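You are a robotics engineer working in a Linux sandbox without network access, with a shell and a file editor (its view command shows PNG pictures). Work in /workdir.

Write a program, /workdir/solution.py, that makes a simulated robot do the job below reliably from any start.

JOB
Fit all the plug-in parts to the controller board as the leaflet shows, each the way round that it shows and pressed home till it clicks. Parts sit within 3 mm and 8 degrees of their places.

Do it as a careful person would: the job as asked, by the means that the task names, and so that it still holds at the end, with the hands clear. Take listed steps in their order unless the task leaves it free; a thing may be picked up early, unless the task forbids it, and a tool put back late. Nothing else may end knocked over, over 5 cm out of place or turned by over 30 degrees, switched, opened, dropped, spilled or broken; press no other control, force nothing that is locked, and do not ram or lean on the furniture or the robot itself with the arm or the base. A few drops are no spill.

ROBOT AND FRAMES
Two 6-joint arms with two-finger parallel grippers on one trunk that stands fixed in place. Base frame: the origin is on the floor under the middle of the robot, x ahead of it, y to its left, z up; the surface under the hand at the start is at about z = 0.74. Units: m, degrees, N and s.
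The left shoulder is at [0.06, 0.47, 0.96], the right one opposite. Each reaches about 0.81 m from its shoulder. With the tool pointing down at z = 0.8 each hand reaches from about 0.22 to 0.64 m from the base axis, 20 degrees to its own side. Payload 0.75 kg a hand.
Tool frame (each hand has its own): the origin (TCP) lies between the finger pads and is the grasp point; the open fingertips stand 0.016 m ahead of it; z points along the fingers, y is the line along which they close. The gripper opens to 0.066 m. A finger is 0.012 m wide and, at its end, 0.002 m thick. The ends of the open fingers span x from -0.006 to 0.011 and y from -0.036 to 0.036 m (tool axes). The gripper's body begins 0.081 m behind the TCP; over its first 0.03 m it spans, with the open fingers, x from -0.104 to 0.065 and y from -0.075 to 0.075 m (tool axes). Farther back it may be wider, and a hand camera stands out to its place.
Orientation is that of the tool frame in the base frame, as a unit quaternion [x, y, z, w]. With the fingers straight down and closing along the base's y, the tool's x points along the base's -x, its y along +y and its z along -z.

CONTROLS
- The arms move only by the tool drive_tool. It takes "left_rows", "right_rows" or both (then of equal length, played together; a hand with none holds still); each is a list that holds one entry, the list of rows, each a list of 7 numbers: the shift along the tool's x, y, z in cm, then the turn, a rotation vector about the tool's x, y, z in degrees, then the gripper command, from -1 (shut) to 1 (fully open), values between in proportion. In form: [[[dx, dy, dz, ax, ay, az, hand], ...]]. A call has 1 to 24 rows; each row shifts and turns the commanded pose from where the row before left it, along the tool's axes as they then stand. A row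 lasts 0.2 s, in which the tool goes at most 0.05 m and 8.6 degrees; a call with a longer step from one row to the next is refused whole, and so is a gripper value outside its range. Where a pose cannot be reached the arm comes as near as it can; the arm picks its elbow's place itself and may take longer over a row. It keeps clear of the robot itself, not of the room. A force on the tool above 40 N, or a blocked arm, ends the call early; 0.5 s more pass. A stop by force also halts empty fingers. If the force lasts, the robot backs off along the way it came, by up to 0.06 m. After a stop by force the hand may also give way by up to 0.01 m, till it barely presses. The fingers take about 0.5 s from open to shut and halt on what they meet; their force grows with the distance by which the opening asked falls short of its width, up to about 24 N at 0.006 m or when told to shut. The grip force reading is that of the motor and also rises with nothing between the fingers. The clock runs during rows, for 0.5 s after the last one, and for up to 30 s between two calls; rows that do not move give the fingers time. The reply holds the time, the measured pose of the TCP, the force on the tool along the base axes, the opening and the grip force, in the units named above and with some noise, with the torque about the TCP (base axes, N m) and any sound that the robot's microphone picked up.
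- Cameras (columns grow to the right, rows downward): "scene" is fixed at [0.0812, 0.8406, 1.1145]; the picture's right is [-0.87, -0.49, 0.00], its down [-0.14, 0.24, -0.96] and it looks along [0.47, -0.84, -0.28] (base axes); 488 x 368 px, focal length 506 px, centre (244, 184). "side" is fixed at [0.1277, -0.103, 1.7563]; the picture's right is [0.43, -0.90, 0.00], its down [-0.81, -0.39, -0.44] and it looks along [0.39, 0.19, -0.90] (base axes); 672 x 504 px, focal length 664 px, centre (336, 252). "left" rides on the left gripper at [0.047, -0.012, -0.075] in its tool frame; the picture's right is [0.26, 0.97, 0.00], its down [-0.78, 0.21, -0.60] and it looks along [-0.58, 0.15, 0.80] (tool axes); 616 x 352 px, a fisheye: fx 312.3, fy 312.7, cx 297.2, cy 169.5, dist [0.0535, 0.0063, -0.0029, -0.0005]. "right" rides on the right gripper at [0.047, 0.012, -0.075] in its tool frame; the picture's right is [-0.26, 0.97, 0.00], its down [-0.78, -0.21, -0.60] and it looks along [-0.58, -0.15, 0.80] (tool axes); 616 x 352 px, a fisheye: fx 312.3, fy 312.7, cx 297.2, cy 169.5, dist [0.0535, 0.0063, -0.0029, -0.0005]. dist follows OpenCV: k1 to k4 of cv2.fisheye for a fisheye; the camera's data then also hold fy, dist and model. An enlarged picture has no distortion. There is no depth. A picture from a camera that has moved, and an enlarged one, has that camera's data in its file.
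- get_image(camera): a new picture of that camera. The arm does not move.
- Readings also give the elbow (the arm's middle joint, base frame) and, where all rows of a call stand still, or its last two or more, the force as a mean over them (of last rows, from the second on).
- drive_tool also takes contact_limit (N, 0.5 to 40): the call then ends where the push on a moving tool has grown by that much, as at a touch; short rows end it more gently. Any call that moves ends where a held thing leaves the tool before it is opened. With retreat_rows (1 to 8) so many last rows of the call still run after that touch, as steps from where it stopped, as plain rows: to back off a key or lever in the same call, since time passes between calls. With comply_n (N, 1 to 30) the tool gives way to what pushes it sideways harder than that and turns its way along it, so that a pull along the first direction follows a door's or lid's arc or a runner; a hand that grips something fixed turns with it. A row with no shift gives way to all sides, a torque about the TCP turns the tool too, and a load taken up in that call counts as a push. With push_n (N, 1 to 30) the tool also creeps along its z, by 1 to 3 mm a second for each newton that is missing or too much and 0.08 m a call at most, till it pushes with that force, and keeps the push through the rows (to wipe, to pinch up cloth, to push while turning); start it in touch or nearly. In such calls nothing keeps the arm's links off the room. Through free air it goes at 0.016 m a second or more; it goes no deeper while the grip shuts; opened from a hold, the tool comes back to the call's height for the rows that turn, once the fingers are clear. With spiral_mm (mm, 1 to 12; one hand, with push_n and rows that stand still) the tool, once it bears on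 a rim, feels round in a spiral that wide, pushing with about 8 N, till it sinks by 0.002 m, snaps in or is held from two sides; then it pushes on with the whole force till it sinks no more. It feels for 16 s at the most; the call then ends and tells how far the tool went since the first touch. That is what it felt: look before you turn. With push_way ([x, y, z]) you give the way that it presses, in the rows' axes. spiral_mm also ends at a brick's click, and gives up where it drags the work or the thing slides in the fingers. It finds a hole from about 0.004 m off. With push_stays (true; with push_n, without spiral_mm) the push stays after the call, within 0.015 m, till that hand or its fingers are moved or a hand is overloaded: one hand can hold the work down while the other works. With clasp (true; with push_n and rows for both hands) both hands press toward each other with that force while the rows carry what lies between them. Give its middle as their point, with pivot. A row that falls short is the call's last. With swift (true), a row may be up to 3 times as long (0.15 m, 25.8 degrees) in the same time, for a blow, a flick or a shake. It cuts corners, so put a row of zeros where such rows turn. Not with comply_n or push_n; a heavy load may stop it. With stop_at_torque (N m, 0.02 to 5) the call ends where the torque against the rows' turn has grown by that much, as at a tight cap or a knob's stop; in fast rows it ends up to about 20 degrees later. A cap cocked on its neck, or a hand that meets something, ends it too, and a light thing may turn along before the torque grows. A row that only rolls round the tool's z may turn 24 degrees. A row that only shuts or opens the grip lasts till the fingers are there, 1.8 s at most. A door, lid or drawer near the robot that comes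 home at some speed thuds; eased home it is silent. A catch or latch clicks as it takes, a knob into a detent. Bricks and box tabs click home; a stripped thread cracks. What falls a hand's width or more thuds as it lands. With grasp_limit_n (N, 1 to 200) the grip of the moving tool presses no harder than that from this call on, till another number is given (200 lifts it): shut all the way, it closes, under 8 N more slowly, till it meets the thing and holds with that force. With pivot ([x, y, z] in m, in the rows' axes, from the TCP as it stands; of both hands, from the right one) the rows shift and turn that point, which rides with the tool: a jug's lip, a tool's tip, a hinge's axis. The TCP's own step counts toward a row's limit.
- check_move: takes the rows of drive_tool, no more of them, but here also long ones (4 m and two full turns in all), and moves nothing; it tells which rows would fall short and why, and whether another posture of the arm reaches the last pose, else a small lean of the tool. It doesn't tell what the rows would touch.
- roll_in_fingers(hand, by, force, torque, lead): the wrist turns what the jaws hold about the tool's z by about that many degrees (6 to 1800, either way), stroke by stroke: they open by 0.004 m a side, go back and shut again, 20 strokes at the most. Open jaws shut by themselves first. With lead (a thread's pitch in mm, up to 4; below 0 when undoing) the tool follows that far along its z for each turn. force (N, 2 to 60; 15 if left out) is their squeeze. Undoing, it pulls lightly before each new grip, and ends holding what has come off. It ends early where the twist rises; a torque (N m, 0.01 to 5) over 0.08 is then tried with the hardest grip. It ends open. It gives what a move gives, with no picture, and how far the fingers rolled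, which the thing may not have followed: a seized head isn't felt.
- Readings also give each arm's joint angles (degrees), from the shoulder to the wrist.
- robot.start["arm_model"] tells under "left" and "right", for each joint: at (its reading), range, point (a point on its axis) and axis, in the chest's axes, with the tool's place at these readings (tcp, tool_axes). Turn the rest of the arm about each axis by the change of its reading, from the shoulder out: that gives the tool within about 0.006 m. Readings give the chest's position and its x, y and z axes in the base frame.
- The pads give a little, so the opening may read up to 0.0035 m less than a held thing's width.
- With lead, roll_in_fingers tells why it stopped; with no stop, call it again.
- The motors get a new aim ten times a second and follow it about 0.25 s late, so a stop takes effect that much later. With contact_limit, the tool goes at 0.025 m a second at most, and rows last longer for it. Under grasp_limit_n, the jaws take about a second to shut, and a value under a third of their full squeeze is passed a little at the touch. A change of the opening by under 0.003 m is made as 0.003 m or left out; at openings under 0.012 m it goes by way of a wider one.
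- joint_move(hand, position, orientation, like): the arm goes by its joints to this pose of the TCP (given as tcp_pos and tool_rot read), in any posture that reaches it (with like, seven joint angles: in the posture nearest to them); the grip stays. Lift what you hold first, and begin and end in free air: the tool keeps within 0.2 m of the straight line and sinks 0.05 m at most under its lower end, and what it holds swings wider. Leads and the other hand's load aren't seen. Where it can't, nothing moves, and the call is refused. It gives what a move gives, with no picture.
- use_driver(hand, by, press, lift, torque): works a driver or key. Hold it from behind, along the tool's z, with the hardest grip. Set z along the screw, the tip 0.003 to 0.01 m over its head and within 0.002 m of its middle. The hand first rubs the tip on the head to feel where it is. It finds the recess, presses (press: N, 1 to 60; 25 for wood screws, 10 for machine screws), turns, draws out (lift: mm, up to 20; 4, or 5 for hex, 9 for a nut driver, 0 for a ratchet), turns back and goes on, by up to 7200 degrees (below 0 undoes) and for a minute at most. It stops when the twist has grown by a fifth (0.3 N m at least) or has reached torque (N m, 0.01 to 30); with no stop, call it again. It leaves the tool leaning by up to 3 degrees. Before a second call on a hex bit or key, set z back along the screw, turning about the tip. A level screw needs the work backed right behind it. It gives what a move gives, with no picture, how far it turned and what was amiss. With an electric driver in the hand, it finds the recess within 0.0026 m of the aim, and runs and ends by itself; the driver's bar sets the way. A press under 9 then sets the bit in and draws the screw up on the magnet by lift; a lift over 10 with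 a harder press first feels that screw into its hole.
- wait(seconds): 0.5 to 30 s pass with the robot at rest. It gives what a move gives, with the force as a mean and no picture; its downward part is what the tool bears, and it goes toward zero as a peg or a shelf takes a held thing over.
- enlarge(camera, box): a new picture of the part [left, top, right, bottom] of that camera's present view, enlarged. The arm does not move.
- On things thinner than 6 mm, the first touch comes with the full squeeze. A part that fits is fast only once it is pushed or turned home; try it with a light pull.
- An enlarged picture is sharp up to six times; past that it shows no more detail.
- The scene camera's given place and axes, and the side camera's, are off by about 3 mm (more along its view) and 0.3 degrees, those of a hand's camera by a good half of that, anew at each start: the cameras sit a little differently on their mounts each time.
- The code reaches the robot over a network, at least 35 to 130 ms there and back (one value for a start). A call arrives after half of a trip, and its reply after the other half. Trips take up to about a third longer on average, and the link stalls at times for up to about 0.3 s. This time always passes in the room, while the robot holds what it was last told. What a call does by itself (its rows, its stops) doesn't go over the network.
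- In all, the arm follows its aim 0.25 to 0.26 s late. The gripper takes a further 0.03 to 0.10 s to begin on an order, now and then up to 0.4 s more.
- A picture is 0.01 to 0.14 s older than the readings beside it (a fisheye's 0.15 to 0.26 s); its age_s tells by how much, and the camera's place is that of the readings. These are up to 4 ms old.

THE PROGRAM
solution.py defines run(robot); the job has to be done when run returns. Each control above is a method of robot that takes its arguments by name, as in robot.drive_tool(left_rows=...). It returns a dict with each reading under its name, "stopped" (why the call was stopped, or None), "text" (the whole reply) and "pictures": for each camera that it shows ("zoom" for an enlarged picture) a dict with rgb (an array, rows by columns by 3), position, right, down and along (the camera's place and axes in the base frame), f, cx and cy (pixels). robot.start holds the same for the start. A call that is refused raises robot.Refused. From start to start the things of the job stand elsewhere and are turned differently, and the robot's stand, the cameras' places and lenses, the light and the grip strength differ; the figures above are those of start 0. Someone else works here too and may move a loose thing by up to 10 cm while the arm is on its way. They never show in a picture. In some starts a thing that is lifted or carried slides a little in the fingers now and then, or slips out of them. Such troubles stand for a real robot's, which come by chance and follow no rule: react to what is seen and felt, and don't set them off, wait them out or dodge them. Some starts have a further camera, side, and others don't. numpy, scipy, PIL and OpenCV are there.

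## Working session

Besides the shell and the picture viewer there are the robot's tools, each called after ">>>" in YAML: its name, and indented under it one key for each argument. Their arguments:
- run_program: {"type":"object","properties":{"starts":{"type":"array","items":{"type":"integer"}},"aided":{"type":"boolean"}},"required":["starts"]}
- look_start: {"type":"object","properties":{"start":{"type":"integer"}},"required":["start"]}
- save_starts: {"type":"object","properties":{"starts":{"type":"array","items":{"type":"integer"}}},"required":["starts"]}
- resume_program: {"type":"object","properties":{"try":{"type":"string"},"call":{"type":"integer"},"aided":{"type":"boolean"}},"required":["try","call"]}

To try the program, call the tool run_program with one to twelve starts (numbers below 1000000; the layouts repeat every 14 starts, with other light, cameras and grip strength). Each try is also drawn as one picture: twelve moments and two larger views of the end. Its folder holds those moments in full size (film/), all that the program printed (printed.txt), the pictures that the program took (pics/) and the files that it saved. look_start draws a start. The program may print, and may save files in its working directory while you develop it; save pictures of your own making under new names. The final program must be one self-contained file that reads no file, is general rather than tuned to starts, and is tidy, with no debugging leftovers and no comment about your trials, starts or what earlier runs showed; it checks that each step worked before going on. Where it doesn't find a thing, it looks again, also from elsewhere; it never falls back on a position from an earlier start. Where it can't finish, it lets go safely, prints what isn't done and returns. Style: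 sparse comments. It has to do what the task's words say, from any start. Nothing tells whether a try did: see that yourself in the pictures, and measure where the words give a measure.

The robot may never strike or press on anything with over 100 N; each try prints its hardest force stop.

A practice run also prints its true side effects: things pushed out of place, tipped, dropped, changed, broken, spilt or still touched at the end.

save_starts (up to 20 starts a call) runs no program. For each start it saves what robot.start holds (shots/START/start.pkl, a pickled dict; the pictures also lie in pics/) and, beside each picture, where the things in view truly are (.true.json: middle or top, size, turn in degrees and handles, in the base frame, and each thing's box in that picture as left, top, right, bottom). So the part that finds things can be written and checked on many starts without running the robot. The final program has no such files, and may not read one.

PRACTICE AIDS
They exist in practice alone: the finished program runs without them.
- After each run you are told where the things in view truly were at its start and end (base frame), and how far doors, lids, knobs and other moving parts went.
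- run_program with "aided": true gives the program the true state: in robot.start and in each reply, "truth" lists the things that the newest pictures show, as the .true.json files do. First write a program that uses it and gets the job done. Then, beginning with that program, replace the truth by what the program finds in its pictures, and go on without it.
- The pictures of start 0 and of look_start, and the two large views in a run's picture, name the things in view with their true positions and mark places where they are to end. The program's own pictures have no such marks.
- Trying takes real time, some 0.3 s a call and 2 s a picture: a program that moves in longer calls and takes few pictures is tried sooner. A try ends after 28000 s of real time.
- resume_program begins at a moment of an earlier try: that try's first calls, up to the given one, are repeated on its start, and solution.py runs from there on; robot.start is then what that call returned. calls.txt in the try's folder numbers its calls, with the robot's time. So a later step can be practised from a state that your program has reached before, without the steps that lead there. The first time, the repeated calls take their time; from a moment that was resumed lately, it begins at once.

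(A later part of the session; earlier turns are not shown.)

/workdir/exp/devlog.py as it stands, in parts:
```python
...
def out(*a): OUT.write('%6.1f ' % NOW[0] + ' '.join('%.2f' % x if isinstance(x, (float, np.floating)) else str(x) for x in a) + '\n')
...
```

>>> run_program:
  starts: [0,5,6]

```text
start 0: the program ran to its end; ended at 726 s after 379 calls; force stops 0; side effects: none; picture: runs/029_start0/film.png
truly, at the start (base frame, m): controller board middle [0.559, 0.03, 0.772], turned -90.0 degrees; red driver module middle [0.631, 0.382, 0.759], turned 159.0 degrees; heat sink middle [0.547, 0.268, 0.76], turned 129.0 degrees; green terminal plug middle [0.445, 0.16, 0.758], turned -56.0 degrees; purple driver module middle [0.617, 0.273, 0.759], turned 42.0 degrees; heat sink middle [0.673, 0.327, 0.76], turned 122.0 degrees; green terminal plug middle [0.424, 0.044, 0.758], turned 131.0 degrees; blue driver module middle [0.513, 0.221, 0.759], turned -23.0 degrees; heat sink middle [0.611, 0.216, 0.76], turned 135.0 degrees; green terminal plug middle [0.442, 0.112, 0.758], turned 76.0 degrees; yellow driver module middle [0.673, 0.24, 0.759], turned 44.0 degrees; heat sink middle [0.643, 0.169, 0.76], turned -150.0 degrees; green terminal plug middle [0.428, 0.276, 0.758], turned -90.0 degrees; teal processor module middle [0.614, -0.166, 0.759], turned 124.0 degrees; white regulator module middle [0.646, -0.303, 0.761], turned -125.0 degrees; orange relay middle [0.509, -0.191, 0.76], turned 132.0 degrees
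truly, at the end (base frame, m): controller board middle [0.559, 0.03, 0.772], turned -90.0 degrees; red driver module middle [0.565, 0.11, 0.784], turned -90.0 degrees; heat sink middle [0.547, 0.268, 0.76], turned 129.0 degrees; green terminal plug middle [0.445, 0.16, 0.758], turned -56.0 degrees; purple driver module middle [0.617, 0.273, 0.759], turned 41.0 degrees; heat sink middle [0.673, 0.327, 0.76], turned 122.0 degrees; green terminal plug middle [0.424, 0.044, 0.758], turned 131.0 degrees; blue driver module middle [0.513, 0.221, 0.759], turned -23.0 degrees; heat sink middle [0.563, 0.11, 0.797], turned -90.0 degrees; green terminal plug middle [0.612, 0.11, 0.788], turned -90.0 degrees; yellow driver module middle [0.673, 0.24, 0.759], turned 44.0 degrees; heat sink middle [0.643, 0.169, 0.76], turned -150.0 degrees; green terminal plug middle [0.428, 0.276, 0.758], turned -90.0 degrees; teal processor module middle [0.614, -0.167, 0.759], turned 124.0 degrees; white regulator module middle [0.646, -0.303, 0.761], turned -125.0 degrees; orange relay middle [0.509, -0.191, 0.76], turned 132.0 degrees

start 5: the program ran to its end; ended at 557 s after 286 calls; force stops 0; side effects: none; picture: runs/029_start5/film.png
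truly, at the start (base frame, m): controller board middle [0.522, 0.015, 0.772], turned 18.0 degrees; red driver module middle [0.635, 0.303, 0.759], turned 133.0 degrees; heat sink middle [0.561, 0.414, 0.747], turned -174.0 degrees; green terminal plug middle [0.431, 0.16, 0.758], turned 122.0 degrees; purple driver module middle [0.533, 0.307, 0.759], turned 165.0 degrees; heat sink middle [0.572, 0.275, 0.76], turned -54.0 degrees; green terminal plug middle [0.477, 0.374, 0.758], turned -8.0 degrees; blue driver module middle [0.669, 0.208, 0.759], turned -5.0 degrees; heat sink middle [0.601, 0.164, 0.76], turned -84.0 degrees; green terminal plug middle [0.424, 0.339, 0.758], turned -106.0 degrees; yellow driver module middle [0.555, 0.181, 0.759], turned -110.0 degrees; heat sink middle [0.511, 0.192, 0.76], turned 19.0 degrees; green terminal plug middle [0.431, 0.197, 0.758], turned 145.0 degrees; teal processor module middle [0.671, -0.142, 0.759], turned -39.0 degrees; white regulator module middle [0.551, -0.268, 0.761], turned 70.0 degrees; orange relay middle [0.554, -0.178, 0.76], turned 92.0 degrees
truly, at the end (base frame, m): controller board middle [0.522, 0.015, 0.772], turned 18.0 degrees; red driver module middle [0.444, -0.004, 0.784], turned 18.0 degrees; heat sink middle [0.561, 0.414, 0.747], turned -174.0 degrees; green terminal plug middle [0.43, 0.041, 0.788], turned 18.0 degrees; purple driver module middle [0.533, 0.307, 0.759], turned 165.0 degrees; heat sink middle [0.572, 0.275, 0.76], turned -54.0 degrees; green terminal plug middle [0.317, -0.004, 0.746], turned 107.0 degrees; blue driver module middle [0.669, 0.208, 0.759], turned -5.0 degrees; heat sink middle [0.445, -0.006, 0.797], turned -162.0 degrees; green terminal plug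 middle [0.424, 0.339, 0.758], turned -106.0 degrees; yellow driver module middle [0.555, 0.181, 0.759], turned -110.0 degrees; heat sink middle [0.511, 0.192, 0.76], turned 19.0 degrees; green terminal plug middle [0.431, 0.197, 0.758], turned 145.0 degrees; teal processor module middle [0.671, -0.142, 0.759], turned -39.0 degrees; white regulator module middle [0.551, -0.268, 0.761], turned 70.0 degrees; orange relay middle [0.635, -0.208, 0.76], turned 89.0 degrees

start 6: the program ran to its end; ended at 584 s after 288 calls; force stops 0; side effects: none; picture: runs/029_start6/film.png
truly, at the start (base frame, m): controller board middle [0.503, 0.009, 0.772], turned 148.0 degrees; red driver module middle [0.565, 0.285, 0.759], turned -152.0 degrees; heat sink middle [0.561, 0.385, 0.76], turned 134.0 degrees; green terminal plug middle [0.475, 0.186, 0.758], turned -64.0 degrees; purple driver module middle [0.625, 0.265, 0.759], turned -104.0 degrees; heat sink middle [0.668, 0.425, 0.747], turned 105.0 degrees; green terminal plug middle [0.44, 0.255, 0.758], turned 68.0 degrees; blue driver module middle [0.529, 0.179, 0.759], turned -136.0 degrees; heat sink middle [0.59, 0.181, 0.76], turned 61.0 degrees; green terminal plug middle [0.493, 0.33, 0.758], turned -166.0 degrees; yellow driver module middle [0.516, 0.228, 0.759], turned -115.0 degrees; heat sink middle [0.676, 0.254, 0.76], turned -147.0 degrees; green terminal plug middle [0.389, 0.363, 0.751], turned 80.0 degrees; teal processor module middle [0.671, -0.152, 0.759], turned -177.0 degrees; white regulator module middle [0.532, -0.21, 0.761], turned 21.0 degrees; orange relay middle [0.557, -0.152, 0.76], turned 57.0 degrees
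truly, at the end (base frame, m): controller board middle [0.503, 0.009, 0.772], turned 148.0 degrees; red driver module middle [0.568, -0.039, 0.784], turned 148.0 degrees; heat sink middle [0.561, 0.385, 0.76], turned 134.0 degrees; green terminal plug middle [0.475, 0.186, 0.758], turned -64.0 degrees; purple driver module middle [0.625, 0.265, 0.759], turned -104.0 degrees; heat sink middle [0.668, 0.425, 0.747], turned 105.0 degrees; green terminal plug middle [0.44, 0.255, 0.758], turned 68.0 degrees; blue driver module middle [0.529, 0.179, 0.759], turned -136.0 degrees; heat sink middle [0.569, -0.037, 0.797], turned -34.0 degrees; green terminal plug middle [0.323, -0.163, 0.746], turned 86.0 degrees; yellow driver module middle [0.516, 0.228, 0.759], turned -115.0 degrees; heat sink middle [0.676, 0.254, 0.76], turned -147.0 degrees; green terminal plug middle [0.389, 0.363, 0.751], turned 80.0 degrees; teal processor module middle [0.671, -0.152, 0.759], turned -177.0 degrees; white regulator module middle [0.532, -0.21, 0.761], turned 21.0 degrees; orange relay middle [0.557, -0.152, 0.76], turned 57.0 degrees
Not done: plug (joint_move was refused: it found no way there; nothing moved)
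```

```bash
cd /workdir; for s in 0 5 6; do echo "--- $s"; grep -E "RESULT|SETBACK|WALL|END|TIGHT|RESYNC|SURVEY|FELL|!!|Trace" runs/029_start$s/out.txt | cut -c1-200; done
```

```text
--- 0
  82.3 SURVEY
 179.3 TIGHT right -13.37
 274.3 TIGHT right -22.85
 339.1 !! left snap 
 344.0 TIGHT right -14.31
 349.1 RESULT 0 red driver done clicked True fail 0 regrip 1 pokes 0 sim 211 wall 328
 388.9 TIGHT right -14.13
 405.8 TIGHT right -17.81
 417.3 RESYNC left 2.57 3.41 35.6 48.9 52.7 -0.7 62.5 46.1
 557.1 !! left snap 
 561.8 TIGHT right -6.53
 570.6 RESULT 4 heat sink done clicked True fail 0 regrip 1 pokes 0 sim 221 wall 330
 693.8 TIGHT right -18.82
 710.8 !! left snap 
 715.7 TIGHT right -26.19
 720.8 RESULT 13 plug done clicked True fail 0 regrip 1 pokes 0 sim 150 wall 170
 726.0 END cpu 70.04 MB 513
 726.0 WALL 958 {'joint_move': (3, 3), 'drive_tool': (272, 785), 'enlarge': (104, 96)}
--- 5
  79.4 SURVEY
 176.5 RESYNC left 11.14 0.94 50.1 46.6 59.9 5.0 58.6 155.9
 190.4 !! left snap 
 199.5 RESULT 0 red driver done clicked True fail 0 regrip 0 pokes 0 sim 71 wall 86
 281.4 !! left snap 
 290.2 RESULT 4 heat sink done clicked True fail 0 regrip 0 pokes 0 sim 90 wall 97
 514.3 TIGHT right -3.44
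 542.6 !! left snap 
 551.7 RESULT 13 plug done clicked True fail 0 regrip 2 pokes 0 sim 261 wall 402
 556.5 END cpu 48.55 MB 527
 556.5 WALL 706 {'joint_move': (3, 4), 'drive_tool': (201, 576), 'enlarge': (82, 73)}
--- 6
  77.6 SURVEY
 174.1 TIGHT right -22.33
 197.3 !! left snap 
 202.1 TIGHT right -14.68
 210.5 RESULT 0 red driver done clicked True fail 0 regrip 0 pokes 0 sim 77 wall 93
 312.6 !! left snap 
 321.6 RESULT 4 heat sink done clicked True fail 0 regrip 0 pokes 0 sim 111 wall 123
 361.6 RESYNC left 43.08 4.20 78.1 43.0 87.4 -56.3 54.4 -65.7
 362.3 !! left None stopped (left hand): the arm was blocked (hand on the robot's body); the commanded pose is now the measured one
 376.6 !! left thud 
 435.2 SETBACK the fingers did not get to it
 443.7 RESYNC right 10.94 0.37 24.6 -15.1 123.7 0.0 71.5 -4.0
 464.6 RESYNC right 31.42 23.26 70.0 23.2 123.3 -64.1 41.3 -53.8
 464.6 SETBACK joint_move was refused: it found no way there; nothing moved
 474.1 RESYNC right 57.64 23.13 24.6 -15.1 123.7 0.0 71.5 -4.0
 504.7 SETBACK the fingers did not get to it
 516.0 RESYNC right 11.64 0.75 49.7 36.7 89.6 0.2 73.5 1.6
 543.3 SETBACK the fingers did not get to it
 551.8 RESYNC right 20.32 0.54 24.6 -15.1 123.7 0.0 71.5 -4.0
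 573.2 RESYNC right 41.54 29.69 72.1 24.5 124.2 -69.5 44.1 -47.0
 573.2 SETBACK joint_move was refused: it found no way there; nothing moved
 582.8 RESYNC right 69.34 28.97 24.6 -15.1 123.7 0.0 71.5 -4.0
 583.9 RESULT 13 plug FAILED joint_move was refused: it found no way there; nothing moved clicked False fail 5 regrip 1 pokes 0 sim 262 wall 414
 583.9 END cpu 83.99 MB 499
 583.9 WALL 753 {'joint_move': (9, 7), 'drive_tool': (190, 579), 'enlarge': (87, 78)}
```

```bash
cd /workdir; sed -n '/===== red driver/,$p' runs/029_start0/out.txt | grep -v "sight " | awk '!(/^ *[0-9.]+ #/ && $3==p3 && $1==p1){print} {p3=$3;p1=$1}' | cut -c1-150 | head -190
```

```text
 137.7 ===== red driver cpu 6.66 MB 199
 137.7 spot red driver 622.0 375.0 759.0 False 0.46 0.36 0.07 0.05 0.05 0.05
 153.3 #19 part left red driver 0.59 0.99 448 0
 153.3 pick left 1.1 right inf
 153.3 grasp left 23.00 tilt 12.33 in part 12.00 up -0.0 0.0 1.0 q 3.7 62.5 42.3 12.3 78.0 69.4
 160.8 #22 hover left 0.61 1.03 0.3 0.1 0.1 0.0 -0.0 0.0
 164.1 settled 0.98 -0.6 -0.2 -0.7 0.0 -0.0 0.1
 166.3 grip 23.00 22.40
 168.6 #23 held left 0.54 0.95 102 0.5 0.0 0.0 0.2 -2.0 -0.0 w 22.40
 168.6 direct left 0.66
 177.4 insert left tilt 12.23 q 38.6 60.2 41.9 -9.5 70.0 -138.9
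 179.3 view right far 0.30 cost 4.47 ray 1.0 0.1 -0.3
 179.3 TIGHT right -13.37
 184.8 #24 held left 0.56 0.89 154 -0.7 -0.3 0.4 -0.8 0.9 -0.4 w 22.40
 187.7   down -0.6 -0.8 -0.3 rot -0.3 -0.1 0.2 bias 0.0 0.0 0.0 0.0 0.0 0.0
 189.7   down 0.1 0.3 -0.7 rot 0.3 0.0 -0.4 bias 0.5 0.7 0.2 0.1 0.0 -0.1
 191.0   step 7 to 0.0 0.0 bias 0.5 -0.0 miss 0.5 0.6 4.9 F 0.5 -0.9 12.7 rot 0.0 -0.3 -0.0 sh 58.9
 192.2   step 11 to 0.0 0.0 bias 0.3 -0.3 miss 0.4 0.6 4.9 F -0.8 -0.6 11.8 rot 0.0 -0.3 -0.0 sh 59.0
 193.5   step 15 to 0.0 0.0 bias 0.0 -0.7 miss 0.3 0.1 4.3 F -0.5 -1.3 15.2 rot -0.1 -0.3 0.2 sh 59.6
 194.7   step 19 to 0.0 0.0 bias -0.1 -0.7 miss -0.7 -0.1 2.0 F 3.1 -1.2 18.0 rot 0.0 -0.3 0.1 sh 60.2
 196.0   step 23 to 0.0 0.0 bias 0.2 -0.7 miss -1.1 -0.5 0.7 F -8.9 0.0 23.7 rot 0.2 0.1 0.1 sh 61.2
 197.2   step 27 to 0.0 0.0 bias 0.6 -0.4 miss -0.5 -0.1 -0.7 F -8.3 -0.3 28.6 rot 0.2 -0.0 0.1 sh 62.0
 198.5   step 30 to 0.0 0.0 bias 0.8 -0.4 miss -0.5 -0.1 -0.8 F -6.2 -1.1 30.8 rot 0.2 -0.0 0.0 sh 62.6
 199.9 #26 held left 0.52 0.82 137 0.5 1.9 2.7 11.0 -0.9 0.0 w 22.40
 199.9 after False 0.2 1.0 2.9 11.2 -0.5 -0.3
 203.6 #28 held left 0.52 0.84 142 -0.6 -0.9 0.2 -0.5 0.5 0.2 w 22.40
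 206.1 direct left inf
 206.1 stop 2.75 across 15.50
 222.4 #30 held left 0.57 0.97 104 0.8 1.0 -0.3 0.8 -0.4 0.2 w 22.40
 226.3 down -0.2 -1.0 -0.4 0.1 0.0 0.1
 231.0 spot red driver 351.1 -0.7 747.0 True 0.36 0.07 0.05 0.05 0.05 0.05
 245.1 #31 part right red driver 0.55 0.91 381 0
 245.1 pick left 0.3 right inf
 245.1 grasp left 23.00 tilt 15.71 in part 16.00 up 0.0 -0.0 1.0 q 50.8 54.6 61.3 16.7 67.7 73.0
 256.2 #34 hover left 0.63 1.04 -0.6 0.3 -0.1 0.0 -0.0 -0.1
 259.9 settled 0.74 -0.3 -0.4 -0.5 0.2 -0.1 0.1
 262.1 grip 23.00 22.40
 264.4 #35 held left 0.57 0.98 106 0.3 0.4 -0.1 0.7 -0.7 -0.3 w 22.40
 264.4 direct left -0.73
 272.6 insert left tilt 15.32 q 39.2 56.7 49.5 -11.6 62.8 -136.7
 274.3 view right far 0.22 cost 4.19 ray 0.9 0.4 -0.2
 274.3 TIGHT right -22.85
 278.8 #36 held left 0.60 0.92 167 -0.6 0.2 -2.2 -1.4 1.7 -0.1 w 22.40
 281.7   down -0.1 1.2 0.0 rot -0.1 0.0 0.2 bias 0.0 0.0 0.0 0.0 0.0 0.0
 283.7   down -0.4 0.5 0.5 rot -0.1 -0.1 0.0 bias 0.1 -1.0 -0.0 0.0 -0.0 -0.1
 285.7   down -0.5 0.6 -0.2 rot 0.1 -0.2 0.1 bias 0.3 -1.3 -0.3 0.1 0.1 -0.1
 287.8   down 0.2 -0.3 0.9 rot 0.0 0.1 -0.1 bias 0.5 -1.6 -0.2 0.0 0.1 -0.2
 289.1   step 7 to 0.0 0.0 bias 0.5 0.0 miss -0.9 -0.1 4.9 F -2.8 0.1 6.2 rot 0.1 0.1 0.1 sh 54.3
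 290.3   step 11 to 0.0 0.0 bias 0.9 0.0 miss -1.0 -0.0 3.4 F -8.5 -0.7 12.3 rot 0.1 0.2 0.1 sh 55.1
 291.6   step 15 to 0.0 0.0 bias 1.3 0.1 miss -0.6 0.0 2.3 F -8.0 -0.2 15.8 rot 0.3 0.2 0.1 sh 55.7
 292.8   step 19 to 0.0 0.0 bias 1.5 0.1 miss -0.3 -0.3 0.4 F -3.6 -0.7 20.5 rot 0.2 0.1 -0.0 sh 56.5
 294.0   step 23 to 0.0 0.0 bias 1.7 0.2 miss -0.3 -0.1 -1.1 F -6.9 -0.9 22.7 rot 0.3 0.2 0.1 sh 57.2
 295.3   step 27 to 0.0 0.0 bias 1.8 0.2 miss -0.2 -0.0 -1.4 F -4.3 -0.2 25.2 rot 0.3 0.2 0.1 sh 57.9
 296.5   step 30 to 0.0 0.0 bias 1.9 0.2 miss 0.1 -0.0 -2.6 F -3.1 -0.8 28.3 rot 0.2 0.0 0.1 sh 58.4
 298.0 #38 held left 0.45 0.75 108 0.2 1.1 5.0 11.2 -0.7 -0.2 w 22.40
 298.0 after False 0.1 1.1 2.9 11.1 -0.4 -0.1
 301.6 #40 held left 0.58 0.92 162 0.0 -0.0 -0.4 -0.1 0.2 0.2 w 22.40
 304.5   down -1.9 0.4 -1.8 rot -0.0 0.1 0.2 bias 0.0 0.0 0.0 0.0 0.0 0.0
 306.6   down -1.4 -0.3 -1.9 rot -0.2 0.3 0.1 bias 1.6 -0.3 1.5 0.0 -0.1 -0.1
 308.6   down 1.0 1.1 2.9 rot 0.3 -0.3 0.1 bias 2.5 -0.2 2.7 0.1 -0.2 -0.2
 310.6   down -0.1 -0.5 -1.8 rot -0.2 0.0 -0.1 bias 2.0 -0.7 1.3 -0.0 -0.1 -0.2
 312.7   down -0.9 0.9 0.5 rot 0.2 0.0 0.0 bias 2.0 -0.5 2.2 0.1 -0.1 -0.2
 314.8   down 1.1 -0.5 3.0 rot -0.1 -0.3 0.0 bias 2.5 -0.9 1.9 0.0 -0.1 -0.2
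 316.8   down -0.3 0.4 0.4 rot 0.2 0.1 -0.1 bias 1.9 -0.7 0.4 0.0 0.1 -0.2
 318.1   step 7 to -0.4 0.0 bias 1.9 -0.0 miss -0.4 -0.6 5.0 F 5.2 0.1 9.6 rot -0.1 -0.0 -0.1 sh 67.2
 321.6   down -0.9 -1.0 -0.6 rot -0.2 -0.0 -0.4 bias 1.9 -0.7 0.4 0.0 0.1 -0.2
 323.6   down -1.3 1.8 -3.1 rot 0.3 0.4 0.1 bias 2.7 0.2 0.9 0.1 0.1 -0.0
 325.7   down 1.8 -1.1 2.0 rot -0.3 -0.3 0.0 bias 3.5 -1.0 2.8 -0.0 -0.1 -0.1
 327.7   down -0.2 -0.8 -0.9 rot 0.1 -0.0 -0.1 bias 2.6 -0.4 1.8 0.1 0.0 -0.1
 329.7   down -0.1 -0.9 -0.9 rot -0.2 0.1 -0.2 bias 2.7 -0.0 2.3 0.1 0.0 -0.0
 331.8   down -1.5 2.3 -0.2 rot 0.2 0.4 0.4 bias 2.7 0.4 2.7 0.1 0.0 0.1
 333.8   down 0.0 0.2 0.7 rot -0.2 -0.1 -0.1 bias 3.4 -0.7 2.8 0.1 -0.2 -0.1
 335.1   step 7 to -0.4 0.0 bias 3.4 -0.0 miss -0.4 -0.2 4.7 F 3.1 0.8 9.6 rot 0.1 -0.0 -0.1 sh 67.8
 336.3   step 11 to -0.4 0.0 bias 3.4 0.1 miss -0.2 -0.2 4.4 F 0.3 -0.8 12.5 rot 0.1 0.0 -0.1 sh 68.0
 337.6   step 15 to 0.0 0.0 bias 3.5 0.2 miss 0.0 -0.1 3.0 F -6.1 -0.8 14.9 rot 0.0 0.0 -0.1 sh 69.2
 339.1 !! left snap 
 339.1   step 19 to 0.0 0.0 bias 3.5 0.2 miss 0.5 0.1 0.5 F -4.6 -0.5 18.8 rot 0.1 0.1 -0.2 sh 69.7
 340.5 after True 0.1 -0.3 1.1 -0.0 -0.3 -0.3
 344.0 #42 sits right 0.48 0.83 -0.0 0.2 0.7 -0.2 -0.1 -0.1
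 344.0 TIGHT right -14.31
 349.1 RESULT 0 red driver done clicked True fail 0 regrip 1 pokes 0 sim 211 wall 328
 349.1 ===== heat sink cpu 22.84 MB 421
 349.1 spot heat sink 603.0 203.0 759.0 False 0.91 0.75 0.72 0.71 0.70 0.66
 360.4 #43 part left heat sink 0.60 0.78 210 -3
 360.4 pick left 0.3 right inf
 360.4 grasp left 14.00 tilt 19.26 in part 16.00 up 0.2 0.0 1.0 q 29.6 54.4 60.1 -16.8 52.5 -95.3
 376.3 #46 hover left 0.48 0.71 0.0 -0.0 -0.1 -0.1 0.1 0.0
 380.0 settled 0.94 -0.2 -0.3 -0.9 0.2 -0.1 -0.2
 382.3 grip 14.00 12.90
 384.5 #47 held left 0.61 0.87 56 0.7 -0.3 0.1 -1.8 -3.0 0.7 w 12.90
 384.5 direct left 0.20
 387.2 insert left tilt 17.73 q 40.3 54.8 51.6 -15.1 62.2 -134.9
 388.9 view right far 0.30 cost 5.01 ray 1.0 0.1 -0.3
 388.9 TIGHT right -14.13
 393.6 #48 held left 0.61 0.86 114 0.4 -0.6 1.1 -4.2 -0.0 -7.4 w 12.90
 396.3 #50 held left 0.44 0.65 64 -0.4 -1.3 0.8 3.0 -1.2 -9.6 w 12.90
 398.9 #52 held left 0.44 0.72 86 1.2 -4.6 0.3 -30.0 -3.2 8.6 w 12.90
 402.6 TEXT left left hand out of reach, approached as far as the arm can: row 6 (row 6: the arm would meet the other arm; short by 0.001 m and 3.0 de
 402.6 #54 held left 0.43 0.66 50 0.2 15.9 1.0 61.2 0.7 -6.2 w 12.90
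 405.8 direct left 1.53
 405.8 TIGHT right -17.81
 417.3 RESYNC left 2.57 3.41 35.6 48.9 52.7 -0.7 62.5 46.1
 418.2 insert left tilt 14.88 q 35.6 51.7 55.4 -0.8 57.0 46.2
 419.9 view right far 0.18 cost 4.54 ray 0.0 1.0 -0.3
 424.1 #56 held left 0.41 0.60 46 2.2 -9.4 1.2 -30.5 -8.4 4.4 w 12.90
 427.7 direct left inf
 427.7 stop 2.95 across 15.55
 439.2 #58 held left 0.62 0.74 57 -1.8 -0.1 -3.5 -2.6 2.4 10.3 w 12.90
 447.0 down -3.4 -3.0 0.2 0.3 0.3 -0.5
 451.9 spot heat sink 453.8 209.2 766.6 True 0.75 0.73 0.71 0.70 0.66 0.63
 461.2 #59 part left heat sink 0.68 0.84 291 -6
 461.2 pick left 2.4 right inf
 461.2 grasp left 14.00 tilt 26.24 in part 64.00 up 0.0 1.0 -0.0 q 23.4 56.3 58.5 15.4 86.8 33.1
 473.9 #62 hover left 0.80 0.97 0.1 -0.1 0.2 0.0 -0.0 -0.2
 477.7 settled 0.25 -0.2 -0.3 0.0 -0.1 0.4 0.2
 480.0 grip 14.00 12.90
 482.2 #63 held left 0.64 0.84 71 0.7 -0.1 -0.1 -0.3 -0.0 8.5 w 12.90
 482.2 direct left 0.56
 488.0 insert left tilt 63.61 q 46.6 46.4 92.9 -114.1 37.1 138.3
 489.7 view right far 0.15 cost 3.41 ray -0.2 0.7 -0.6
 500.7 #64 held left 0.73 0.92 156 -0.9 -0.3 0.4 -0.1 0.6 -8.0 w 12.90
 503.9   down 2.3 -1.0 1.2 rot -0.3 -0.2 -0.0 bias 0.0 0.0 0.0 0.0 0.0 0.0
 506.0   down -0.1 -1.4 -0.1 rot -0.0 0.1 0.0 bias -1.9 0.9 -1.0 0.1 0.1 0.0
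 508.0   down -0.3 -0.8 0.2 rot -0.1 -0.1 -0.1 bias -1.8 1.7 -1.0 0.2 0.1 0.0
 510.1   down -0.4 -1.2 0.7 rot -0.0 -0.1 -0.3 bias -1.7 2.1 -1.1 0.2 0.1 0.1
 512.1   down -0.3 -0.5 -0.6 rot -0.0 -0.1 -0.1 bias -1.5 2.7 -1.4 0.2 0.2 0.2
 514.2   down -0.0 -0.3 1.5 rot -0.0 0.1 -0.1 bias -1.4 2.9 -1.1 0.2 0.2 0.3
 515.4   step 7 to 0.0 0.0 bias -1.4 -0.0 miss 0.3 -0.6 2.8 F 0.7 0.4 4.5 rot -0.3 -0.3 -0.1 sh 48.2
 518.9   down 0.5 0.0 0.9 rot -0.2 -0.3 0.3 bias -1.4 2.9 -1.1 0.2 0.2 0.3
 520.9   down -0.2 0.2 0.8 rot 0.0 -0.0 -0.1 bias -1.9 2.9 -1.8 0.3 0.4 0.1
 522.2   step 7 to 0.0 0.0 bias -1.9 0.0 miss 0.1 -0.2 2.9 F 0.9 -0.3 5.1 rot -0.3 -0.3 0.1 sh 48.2
 523.4   step 7 to 0.0 0.0 bias -1.9 0.1 miss 0.3 -0.2 2.8 F 0.9 0.2 5.7 rot -0.4 -0.5 -0.0 sh 48.4
 524.8   step 7 to 0.0 0.0 bias -2.1 0.2 miss 0.2 -0.3 2.7 F 0.0 0.1 8.6 rot -0.3 -0.5 -0.1 sh 48.4
 526.1   step 7 to 0.0 0.0 bias -2.1 0.4 miss 0.0 -0.3 2.7 F 0.8 -0.2 8.2 rot -0.2 -0.5 -0.1 sh 48.4
 527.3   step 7 to 0.0 0.0 bias -2.1 0.5 miss -0.6 0.0 2.7 F -1.1 -0.4 7.2 rot -0.3 -0.5 0.2 sh 48.4
 530.8   down -0.3 -0.2 1.1 rot -0.0 0.1 -0.2 bias -1.9 2.9 -1.8 0.3 0.4 0.1
 532.0   step 7 to 0.0 0.0 bias -1.9 0.0 miss 0.1 -0.6 2.6 F 0.2 1.0 4.4 rot -0.4 -0.1 0.1 sh 48.1
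 535.6   down -0.4 2.2 1.9 rot 0.1 -0.1 0.2 bias -1.9 2.9 -1.8 0.3 0.4 0.1
 537.6   down -0.5 0.2 -0.7 rot 0.1 0.2 -0.1 bias -1.5 1.0 -3.4 0.2 0.4 -0.0
 538.9   step 7 to 0.0 0.0 bias -1.5 0.0 miss -0.0 0.2 2.6 F -0.8 0.5 5.6 rot -0.4 -0.5 0.2 sh 48.5
 540.1   step 11 to 0.0 0.0 bias -1.5 -0.1 miss -0.0 0.1 2.4 F -2.0 0.1 9.1 rot -0.4 -0.5 0.3 sh 48.9
 541.4   step 15 to 0.0 0.0 bias -1.5 -0.1 miss 0.1 0.0 2.2 F 2.1 0.1 11.5 rot -0.3 -0.7 0.2 sh 49.3
 542.8 #66 held left 0.71 0.95 156 -0.0 0.3 -0.1 1.0 0.0 0.4 w 12.90
 542.8 after False 0.3 0.2 2.4 0.4 0.0 0.6
 546.6 #68 held left 0.78 0.96 166 0.2 -0.3 -0.2 -1.4 0.0 -0.1 w 12.90
 550.1   down 0.3 -1.6 2.7 rot -0.1 -0.2 0.1 bias 0.0 0.0 0.0 0.0 0.0 0.0
 552.1   down 0.4 -0.3 0.6 rot -0.3 -0.3 -0.1 bias -0.2 1.4 -2.3 0.0 0.1 -0.1
 553.3   step 7 to 0.0 0.4 bias -0.2 -0.0 miss 0.2 0.1 2.1 F 0.1 -0.4 7.5 rot 0.1 -0.2 -0.2 sh 48.2
 554.6   step 11 to 0.0 0.4 bias -0.3 0.1 miss 0.1 0.2 2.0 F 0.1 -0.2 11.6 rot -0.2 -0.4 -0.0 sh 48.8
 555.8   step 15 to 0.0 0.0 bias -0.4 0.1 miss -0.0 0.3 1.9 F -1.1 0.3 12.7 rot -0.0 -0.5 0.0 sh 49.2
 557.1 !! left snap 
 557.1   step 19 to 0.0 0.0 bias -0.4 -0.1 miss -0.2 -0.2 0.5 F -1.6 0.2 16.0 rot 0.2 -0.6 0.0 sh 49.8
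 558.5 after True 0.0 0.4 0.9 -0.6 0.2 -0.0
 561.8 #70 sits right 0.67 0.94 -0.2 -0.4 0.3 0.1 -0.0 0.2
 561.8 TIGHT right -6.53
 570.6 RESULT 4 heat sink done clicked True fail 0 regrip 1 pokes 0 sim 221 wall 330
 570.6 ===== plug cpu 58.16 MB 462
 570.6 spot plug 436.0 98.0 759.0 False 0.80 0.80 0.74 0.71 0.11 0.09
 585.1 #71 part left plug 0.65 1.06 368 0
 585.1 pick left inf right inf
 585.1 pick left inf right inf
 585.1 pick left 7.1 right inf
 585.1 pick left 8.6 right inf
 585.1 grasp left 22.00 tilt 18.30 in part 108.00 up 0.0 -1.0 0.0 q 46.7 39.6 89.9 -16.5 35.8 44.7
 595.4 #74 hover left 0.75 1.17 0.0 -0.1 0.0 0.1 -0.0 -0.0
 600.1 settled 0.72 0.6 0.1 -0.4 -0.2 0.1 0.1
 602.4 grip 22.00 21.10
 604.7 #75 held left 0.57 0.94 74 0.1 -0.3 0.5 0.5 0.5 -0.4 w 21.10
 604.7 direct left inf
 604.7 stop inf across 6.93
 617.3 #76 held left 0.61 0.98 145 -0.1 -0.8 -0.4 -1.8 -0.1 0.1 w 21.10
 617.3 offer 1.15 0.0 -0.0 0.0 -0.0 0.0 0.1
 624.6 settled 0.44 0.2 0.5 -0.1 0.4 0.1 0.2
 626.9 grip 12.00 10.90
 635.9 #78 held right 0.50 0.85 41 0.4 0.3 0.1 0.6 -1.2 0.3 w 10.90
 635.9 direct right inf
 635.9 stop 3.20 across 15.66
 640.2 #79 held right 0.55 0.91 45 0.1 0.1 -0.0 0.0 -0.5 -0.2 w 10.90
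 644.1 down -1.0 -0.7 1.5 0.0 -0.1 -0.2
 649.0 spot plug 351.7 0.4 752.0 True 0.77 0.74 0.66 0.11 0.09 0.08
 669.1 #80 part right plug 0.53 0.90 264 0
 669.1 pick left 0.7 right inf
 669.1 grasp left 22.00 tilt 28.03 in part 28.00 up -0.0 0.0 1.0 q 68.0 54.9 63.7 -30.3 68.0 -70.1
 680.4 #83 hover left 0.66 1.06 0.7 -0.8 0.0 0.0 -0.0 0.0
 683.9 settled 0.55 -0.2 -0.3 0.3 0.1 -0.2 0.1
 686.2 grip 22.00 21.10
 688.4 #84 held left 0.69 1.09 68 0.0 0.7 -0.0 -0.8 -0.7 -0.0 w 21.10
 688.4 direct left -0.57
 692.1 insert left tilt 28.87 q 39.1 58.4 49.3 -23.7 52.0 -129.6
 693.8 view right far 0.30 cost 6.23 ray 1.0 0.0 -0.1
```

```bash
cd /workdir; cat > tmp/lg.sh <<'EOF'
#!/bin/bash
# lg.sh run from to [maxlines]: condensed log between sim times
awk -v a=$2 -v b=$3 '$1+0>=a && $1+0<=b' /workdir/runs/$1/out.txt | grep -v " sight " | awk '!(/^ *[0-9.]+ #/ && $3==p3 && $1==p1){print} {p3=$3;p1=$1}' | grep -vE "${5:-^$}" | cut -c1-150 | head -${4:-100}
EOF
chmod +x tmp/lg.sh; tmp/lg.sh 029_start6 321 466 60 "  (down|step)"; echo; tmp/lg.sh 029_start5 290 520 70 "  (down|step)"; cat tmp/show.py
```

```text
 321.6 RESULT 4 heat sink done clicked True fail 0 regrip 0 pokes 0 sim 111 wall 123
 321.6 ===== plug cpu 35.87 MB 264
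 321.6 spot plug 494.0 333.0 759.0 False 0.80 0.77 0.77 0.62 0.16 0.08
 332.4 #43 part left plug 0.59 1.00 299 0
 332.4 pick left inf right inf
 332.4 pick left inf right inf
 332.4 pick left 4.5 right inf
 332.4 grasp left 22.00 tilt 45.86 in part 44.00 up -0.0 -1.0 0.0 q -2.1 37.0 110.6 70.8 48.3 -135.6
 346.3 #46 hover left 0.56 0.95 -0.1 -0.0 -0.1 0.1 -0.0 -0.1
 349.8 settled 0.92 0.1 -0.1 -0.9 0.0 0.0 -0.3
 352.2 grip 22.00 20.90
 354.4 #47 held left 0.55 0.95 70 0.4 -0.2 -0.0 0.4 -0.3 -0.0 w 20.90
 354.4 direct left inf
 354.4 stop 3.37 across 15.60
 360.7 TEXT left left hand out of reach, approached as far as the arm can: row 24 (row 24: the arm would meet the robot's body; short by 0.007 m and 1
 361.6 RESYNC left 43.08 4.20 78.1 43.0 87.4 -56.3 54.4 -65.7
 362.3 !! left None stopped (left hand): the arm was blocked (hand on the robot's body); the commanded pose is now the measured one
 362.3 #48 held left 0.63 1.02 80 0.2 0.2 0.1 0.0 -0.2 -0.0 w 20.90
 369.2 TEXT left stops so far: 1
 373.9 down 15.6 0.1 78.4 1.4 -4.9 -1.0
 376.6 !! left thud 
 378.9 spot plug 320.9 -22.1 900.0 True 0.77 0.77 0.62 0.16 0.08 0.08
 398.3 #49 part right plug 0.00 0.00 0 0
 402.9 #52 survey right
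 402.9 spot plug 332.0 -163.0 747.0 False 0.79 0.77 0.77 0.62 0.16 0.08
 414.6 #53 part right plug 0.54 0.94 329 0
 414.6 pick left inf right inf
 414.6 pick left inf right inf
 414.6 pick left inf right 4.3
 414.6 grasp right 22.00 tilt 45.77 in part 44.00 up -0.0 -1.0 0.0 q 71.8 34.0 123.0 -81.6 44.9 147.2
 428.1 #56 hover right 0.70 1.10 -0.0 0.2 0.0 -0.0 0.1 0.0
 431.2 TEXT right right hand out of reach, approached as far as the arm can: row 4 (row 4: the arm would meet the robot's body; short by 0.003 m and 0
 432.3 TEXT right stops so far: 1
 433.1 TEXT right right hand out of reach, approached as far as the arm can: row 1 (row 1: the arm would meet the robot's body; short by 0.003 m and 0
 434.2 TEXT right stops so far: 1
 435.2 settled 6.01 -4.4 0.4 -4.1 -0.2 0.1 0.1
 435.2 SETBACK the fingers did not get to it
 443.7 RESYNC right 10.94 0.37 24.6 -15.1 123.7 0.0 71.5 -4.0
 444.6 spot plug 331.3 -163.4 745.5 True 0.77 0.77 0.73 0.62 0.16 0.08
 454.0 #57 part right plug 0.67 1.07 404 0
 454.0 pick left inf right inf
 454.0 pick left inf right inf
 454.0 pick left inf right 4.4
 454.0 grasp right 22.00 tilt 37.81 in part 52.00 up -0.0 -1.0 0.0 q 68.9 31.8 122.2 -73.1 38.1 -43.2
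 464.6 TEXT right right hand out of reach, approached as far as the arm can: row 14 (row 14: the arm would meet the robot's body; short by 0.009 m and
 464.6 RESYNC right 31.42 23.26 70.0 23.2 123.3 -64.1 41.3 -53.8
 464.6 SETBACK joint_move was refused: it found no way there; nothing moved

 290.2 RESULT 4 heat sink done clicked True fail 0 regrip 0 pokes 0 sim 90 wall 97
 290.2 ===== plug cpu 24.44 MB 263
 290.2 spot plug 490.0 358.0 759.0 False 0.78 0.75 0.74 0.73 0.15 0.10
 303.1 #37 part left plug 0.56 0.97 328 0
 303.1 pick left inf right inf
 303.1 pick left inf right inf
 303.1 pick left 4.2 right inf
 303.1 grasp left 22.00 tilt 33.95 in part 56.00 up 0.0 -1.0 0.0 q 29.6 40.5 94.9 -35.5 63.9 -46.3
 317.0 #40 hover left 0.70 1.12 0.3 -0.1 -0.7 0.1 0.0 -0.0
 323.5 settled 0.97 -0.2 -0.8 -0.5 0.2 0.2 0.1
 325.7 grip 22.00 20.70
 327.9 #41 held left 0.67 1.10 105 0.0 -0.1 -0.0 -1.1 0.7 1.1 w 20.70
 327.9 direct left inf
 327.9 stop 3.65 across 15.58
 333.8 #42 held left 0.45 0.76 60 -0.3 0.4 0.4 2.2 0.3 0.6 w 20.70
 337.8 down 0.7 -2.2 4.8 -0.1 -0.3 0.1
 342.5 spot plug 336.2 -8.7 755.4 True 0.74 0.73 0.72 0.15 0.10 0.10
 359.4 #43 part right plug 0.14 0.22 -56 0
 363.6 #46 survey right
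 363.6 spot plug 430.0 147.0 759.0 False 0.74 0.73 0.72 0.71 0.15 0.10
 377.5 #47 part left plug 0.67 1.09 404 0
 377.5 pick left inf right inf
 377.5 pick left inf right inf
 377.5 pick left 4.9 right 9.8
 377.5 grasp left 22.00 tilt 18.47 in part 108.00 up 0.0 -1.0 0.0 q 48.7 38.9 92.0 -24.9 49.1 -82.3
 390.6 #50 hover left 0.71 1.13 -0.2 -0.0 0.2 -0.1 -0.0 0.1
 398.2 settled 0.39 -0.2 0.0 -0.3 0.2 -0.1 0.4
 400.3 grip 22.00 20.70
 402.5 #51 held left 0.49 0.88 73 -0.3 0.3 0.5 0.8 -0.2 -1.0 w 20.70
 402.5 direct left inf
 402.5 stop inf across 4.52
 417.2 #52 held left 0.55 0.96 157 -0.1 -0.1 -0.2 -0.8 0.8 0.1 w 20.70
 417.2 offer 1.01 0.4 -0.0 0.1 -0.0 -0.0 0.1
 421.0 settled 0.95 -0.6 -0.5 -0.6 -0.1 -0.2 0.2
 423.2 grip 12.00 10.70
 432.6 #54 held right 0.52 0.86 32 -0.5 0.6 0.0 1.2 2.8 0.1 w 10.70
 432.6 direct right -0.54
 440.6 insert right tilt 31.03 q 62.1 51.5 63.3 -30.8 46.9 -118.3
 442.2 view left far 0.15 cost 2.33 ray -0.8 -0.4 -0.4
 447.4 #55 held right 0.49 0.75 66 0.8 -0.4 0.3 4.9 -1.5 -179.8 w 10.70
 449.6 direct right inf
 449.6 stop 2.76 across 15.97
 464.1 #57 held right 0.64 0.96 39 -1.8 -0.8 0.1 -1.6 4.6 -1.3 w 10.70
 467.8 down 0.4 0.6 0.4 0.0 0.2 -0.3
 472.6 spot plug 340.6 -10.3 751.0 True 0.78 0.72 0.71 0.15 0.10 0.10
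 486.4 #58 part right plug 0.52 0.86 239 0
 486.4 pick left 0.0 right 1.1
 486.4 grasp left 22.00 tilt 4.00 in part 4.00 up 0.0 0.0 1.0 q 57.4 53.8 60.5 4.0 65.8 89.3
 498.7 #61 hover left 0.66 1.06 -0.5 0.1 0.1 -0.1 0.0 0.0
 505.0 settled 0.99 0.7 -0.6 0.3 -0.0 0.0 0.0
 507.2 grip 22.00 20.70
 509.4 #62 held left 0.48 0.81 53 0.5 0.3 0.0 0.4 -0.3 0.0 w 20.70
 509.4 direct left -1.99
 512.7 insert left tilt 4.15 q 49.3 48.8 62.8 1.7 64.5 156.8
 514.3 view right far 0.15 cost 4.56 ray -0.4 0.9 -0.2
 514.3 TIGHT right -3.44
exec(open('/workdir/dev.py').read())
import sys
# show.py run_glob  expr(list of indexes | tag)  [cols] [scale]
P=pics(sys.argv[1]); a=sys.argv[2]
I=[i for i,l in enumerate(P) if l['tag'] in a.split(',')] if a[0].isalpha() else list(eval('np.r_['+a+']'))
ims=[]
for i in I:
    l=P[i]; v=lview(l); ims.append(label(draw(v,[(BOARD if k=='board' else SHAPES[k],T) for k,T in l['items'] if k]),'%d %s %s'%(i,l['tag'],' '.join('%.2f'%x if isinstance(x,float) else str(x) for x in l['notes'])[:50])))
c=int(sys.argv[3]) if len(sys.argv)>3 else min(len(ims),4)
sheet(ims,c,'/workdir/tmp/a.png',float(sys.argv[4]) if len(sys.argv)>4 else min(1,2.4/c))
```

```bash
cd /workdir; python3 tmp/show.py 029_start0 36,37,38,39 4 0.7 && echo ok
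```

```text
ok
```

View /workdir/tmp/a.png

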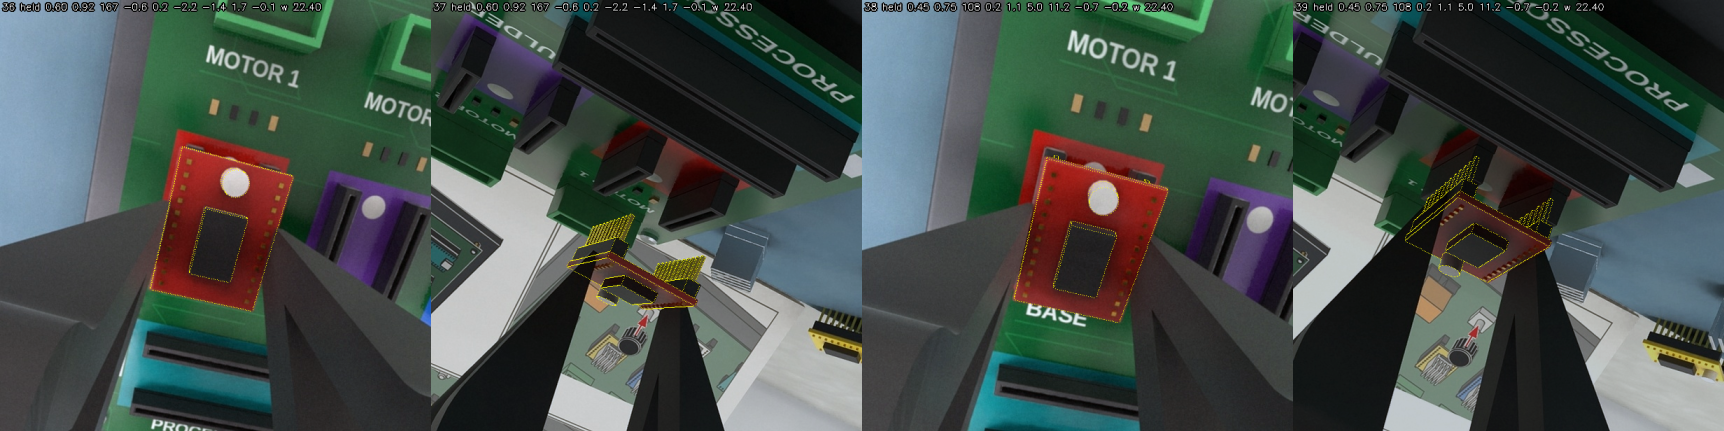

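```bash
cd /workdir; for s in 5 6; do grep -E "=====|  down|  step|after|sits|insert|snap|view " runs/029_start$s/out.txt | cut -c8-125 | sed 's/to [-0-9. ]* bias/b/; s/ sh .*//' ; done | head -120;  tmp/lg.sh 029_start0 690 720 30 | cut -c8-125
```

```text
===== red driver cpu 7.02 MB 200
insert left tilt 14.70 q 50.0 50.4 62.0 5.3 52.9 155.2
view right far 0.15 cost 3.29 ray -0.3 0.9 -0.2
  down -0.3 0.0 -0.6 rot -0.1 -0.0 -0.1 bias 0.0 0.0 0.0 0.0 0.0 0.0
  step 7 b 0.0 0.0 miss -0.2 0.1 5.3 F -6.9 0.8 8.1 rot -0.0 -0.1 -0.1
  step 11 b 0.1 -0.0 miss 0.6 0.1 4.7 F -3.1 -0.4 14.8 rot -0.0 -0.1 -0.0
  step 15 b -0.2 -0.1 miss 0.4 -0.1 2.9 F 0.8 0.4 15.9 rot -0.2 -0.2 0.0
!! left snap 
  step 19 b -0.3 -0.1 miss 0.3 -0.2 -0.1 F 1.6 -0.5 20.1 rot -0.4 -0.4 0.2
after True -0.3 -0.1 0.3 -0.4 -0.2 -0.0
#26 sits right 0.45 0.73 0.0 -0.1 -0.3 0.2 -0.0 0.0
===== heat sink cpu 12.10 MB 253
insert left tilt 16.68 q 49.7 49.2 62.0 6.9 53.1 154.4
view right far 0.15 cost 3.23 ray -0.0 0.9 -0.4
  down -1.1 -0.2 -0.8 rot -0.2 0.1 -0.1 bias 0.0 0.0 0.0 0.0 0.0 0.0
  down -0.0 -0.3 -0.3 rot 0.0 -0.0 0.1 bias 0.9 0.2 0.7 0.1 -0.1 0.1
  step 7 b 0.9 -0.0 miss -0.1 -0.2 1.8 F -5.5 0.1 8.3 rot -0.0 -0.2 -0.4
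  step 11 b 1.0 0.1 miss 0.7 0.0 1.3 F -2.5 0.2 13.6 rot -0.2 -0.3 -0.4
  step 15 b 0.7 0.1 miss 0.6 0.1 1.1 F -2.6 -0.1 15.6 rot -0.2 -0.4 -0.4
!! left snap 
  step 19 b 0.5 0.0 miss 0.2 0.3 0.1 F -0.8 -0.0 18.6 rot -0.2 -0.3 -0.3
after True -0.1 -0.4 0.5 0.3 0.3 -0.2
#36 sits right 0.65 0.95 -0.1 -0.1 -0.2 -0.1 -0.2 0.0
===== plug cpu 24.44 MB 263
insert right tilt 31.03 q 62.1 51.5 63.3 -30.8 46.9 -118.3
view left far 0.15 cost 2.33 ray -0.8 -0.4 -0.4
insert left tilt 4.15 q 49.3 48.8 62.8 1.7 64.5 156.8
view right far 0.15 cost 4.56 ray -0.4 0.9 -0.2
  down -1.6 0.4 -1.8 rot 0.0 0.2 0.1 bias 0.0 0.0 0.0 0.0 0.0 0.0
  down 0.1 -0.5 0.4 rot -0.2 -0.1 -0.0 bias 1.4 -0.3 1.6 -0.0 -0.1 -0.1
  down -0.2 0.5 0.0 rot 0.1 -0.0 -0.1 bias 1.3 -0.0 1.3 0.1 -0.0 -0.1
  down 0.8 -0.2 0.1 rot -0.1 -0.1 0.3 bias 1.4 -0.3 1.3 0.0 -0.0 0.0
  down 0.7 0.7 -0.0 rot 0.2 0.1 -0.1 bias 1.0 -0.2 1.2 0.1 0.0 -0.1
  down -0.8 -0.9 -0.6 rot -0.3 0.0 0.1 bias 0.7 -0.6 1.2 -0.0 -0.0 -0.1
  down 0.2 0.9 0.2 rot 0.2 0.3 0.2 bias 1.1 -0.1 1.5 0.1 -0.0 -0.1
  down -0.4 -0.3 -0.4 rot -0.1 -0.0 -0.0 bias 0.9 -0.6 1.4 -0.0 -0.2 -0.2
  step 7 b 0.9 -0.0 miss -0.5 0.2 1.4 F -5.1 0.2 3.6 rot 0.1 0.3 0.0
  step 11 b 1.1 -0.1 miss 0.1 0.4 1.4 F -4.2 -0.6 13.0 rot 0.1 0.1 0.0
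  step 15 b 1.1 -0.2 miss 0.3 0.4 1.2 F -1.4 1.0 18.5 rot 0.0 0.1 0.0
!! left snap 
  step 19 b 1.0 -0.4 miss -0.1 0.5 0.0 F -0.4 0.3 20.1 rot -0.1 -0.0 0.0
after True 0.1 0.3 0.4 -0.2 0.1 -0.3
#65 sits right 0.43 0.77 -0.0 -0.1 -0.2 -0.1 0.0 -0.0
===== red driver cpu 6.83 MB 200
insert left tilt 44.11 q 48.6 61.5 49.2 -26.1 28.2 35.5
view right far 0.15 cost 2.09 ray -0.3 0.7 -0.6
  down -0.2 1.7 -0.6 rot -0.2 0.2 0.3 bias 0.0 0.0 0.0 0.0 0.0 0.0
  down -0.6 0.4 -0.1 rot 0.2 0.1 0.2 bias 0.2 -1.5 0.5 0.1 -0.1 -0.1
  down 0.0 -0.7 -0.5 rot -0.4 -0.0 0.0 bias 0.6 -1.7 0.6 0.0 -0.2 -0.2
  down 0.1 -0.0 0.8 rot 0.0 0.1 -0.0 bias 0.6 -1.4 0.8 0.2 -0.1 -0.3
  step 7 b 0.6 0.0 miss 0.1 -0.3 5.3 F 3.5 -1.2 5.4 rot -0.4 0.1 0.1
  step 11 b 0.5 0.1 miss 0.3 -0.5 4.1 F -0.9 -1.4 12.5 rot -0.2 -0.1 -0.2
  step 15 b 0.4 0.3 miss 0.2 -0.3 3.0 F -0.9 -0.8 14.8 rot -0.3 -0.0 -0.2
  step 19 b 0.3 0.4 miss 0.1 -0.7 2.6 F -1.2 -0.3 18.0 rot -0.4 -0.0 -0.3
!! left snap 
  step 23 b 0.3 0.7 miss -0.0 -0.7 -0.5 F 5.0 -0.5 20.7 rot -0.3 0.0 -0.2
after True -0.0 -0.1 0.0 0.1 0.3 -0.3
#26 sits right 0.40 0.65 0.2 0.1 0.1 0.1 0.2 -0.0
===== heat sink cpu 12.08 MB 252
insert left tilt 55.29 q 39.1 59.0 58.8 66.8 22.2 -82.7
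view right far 0.15 cost 2.14 ray 0.1 0.7 -0.7
  down -0.5 0.3 -1.0 rot -0.2 0.1 0.1 bias 0.0 0.0 0.0 0.0 0.0 0.0
  down -0.5 0.0 -0.9 rot 0.1 0.3 0.2 bias 0.4 -0.3 0.8 0.1 -0.1 -0.0
  step 7 b 0.4 -0.0 miss 0.4 0.1 1.3 F -7.2 0.8 8.6 rot -0.0 0.2 0.0
  step 11 b 0.3 -0.0 miss 0.8 0.3 0.8 F 0.2 0.9 11.6 rot -0.3 0.3 0.3
  step 15 b -0.0 -0.2 miss -0.3 0.4 0.8 F -0.2 0.1 14.3 rot -0.3 0.3 0.6
!! left snap 
  step 19 b 0.1 -0.3 miss 0.3 0.4 -0.2 F -6.0 -0.0 17.3 rot -0.3 0.3 0.4
after True 0.2 0.4 0.3 -0.3 0.5 0.6
#42 sits right 0.59 0.81 0.2 0.0 0.0 0.2 -0.3 -1.0
===== plug cpu 35.87 MB 264
insert left tilt 28.87 q 39.1 58.4 49.3 -23.7 52.0 -129.6
view right far 0.30 cost 6.23 ray 1.0 0.0 -0.1
TIGHT right -18.82
#85 held left 0.46 0.72 85 -0.3 0.6 0.0 1.8 0.4 -0.2 w 21.10
  down 0.0 0.6 1.4 rot 0.1 -0.1 0.3 bias 0.0 0.0 0.0 0.0 0.0 0.0
  down -0.1 0.9 -1.5 rot 0.3 -0.0 0.0 bias -0.0 -0.5 -1.2 -0.1 0.1 -0.1
  down -0.3 -0.2 -0.6 rot -0.2 -0.0 0.1 bias -0.0 -1.1 -0.3 -0.2 0.1 -0.2
  step 7 to 0.0 0.0 bias -0.0 0.0 miss -0.6 0.3 1.1 F -3.0 0.5 2.8 rot 0.1 0.1 -0.1 sh 58.9
  step 11 to 0.0 0.0 bias 0.2 -0.1 miss -0.0 0.3 0.6 F -1.2 -0.4 10.4 rot 0.1 -0.1 0.1 sh 59.9
  step 15 to 0.0 0.0 bias 0.2 -0.3 miss 0.4 0.2 0.4 F -1.4 0.0 12.9 rot 0.1 -0.4 -0.0 sh 60.3
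!! left snap 
  step 19 to 0.0 0.0 bias 0.1 -0.3 miss 0.0 0.5 -0.5 F -2.5 1.0 17.8 rot 0.2 -0.5 -0.1 sh 60.9
after True -0.5 -0.0 0.0 0.4 0.1 0.1
#87 sits right 0.52 0.87 0.0 -0.0 -0.2 0.1 -0.0 -0.0
TIGHT right -26.19
```

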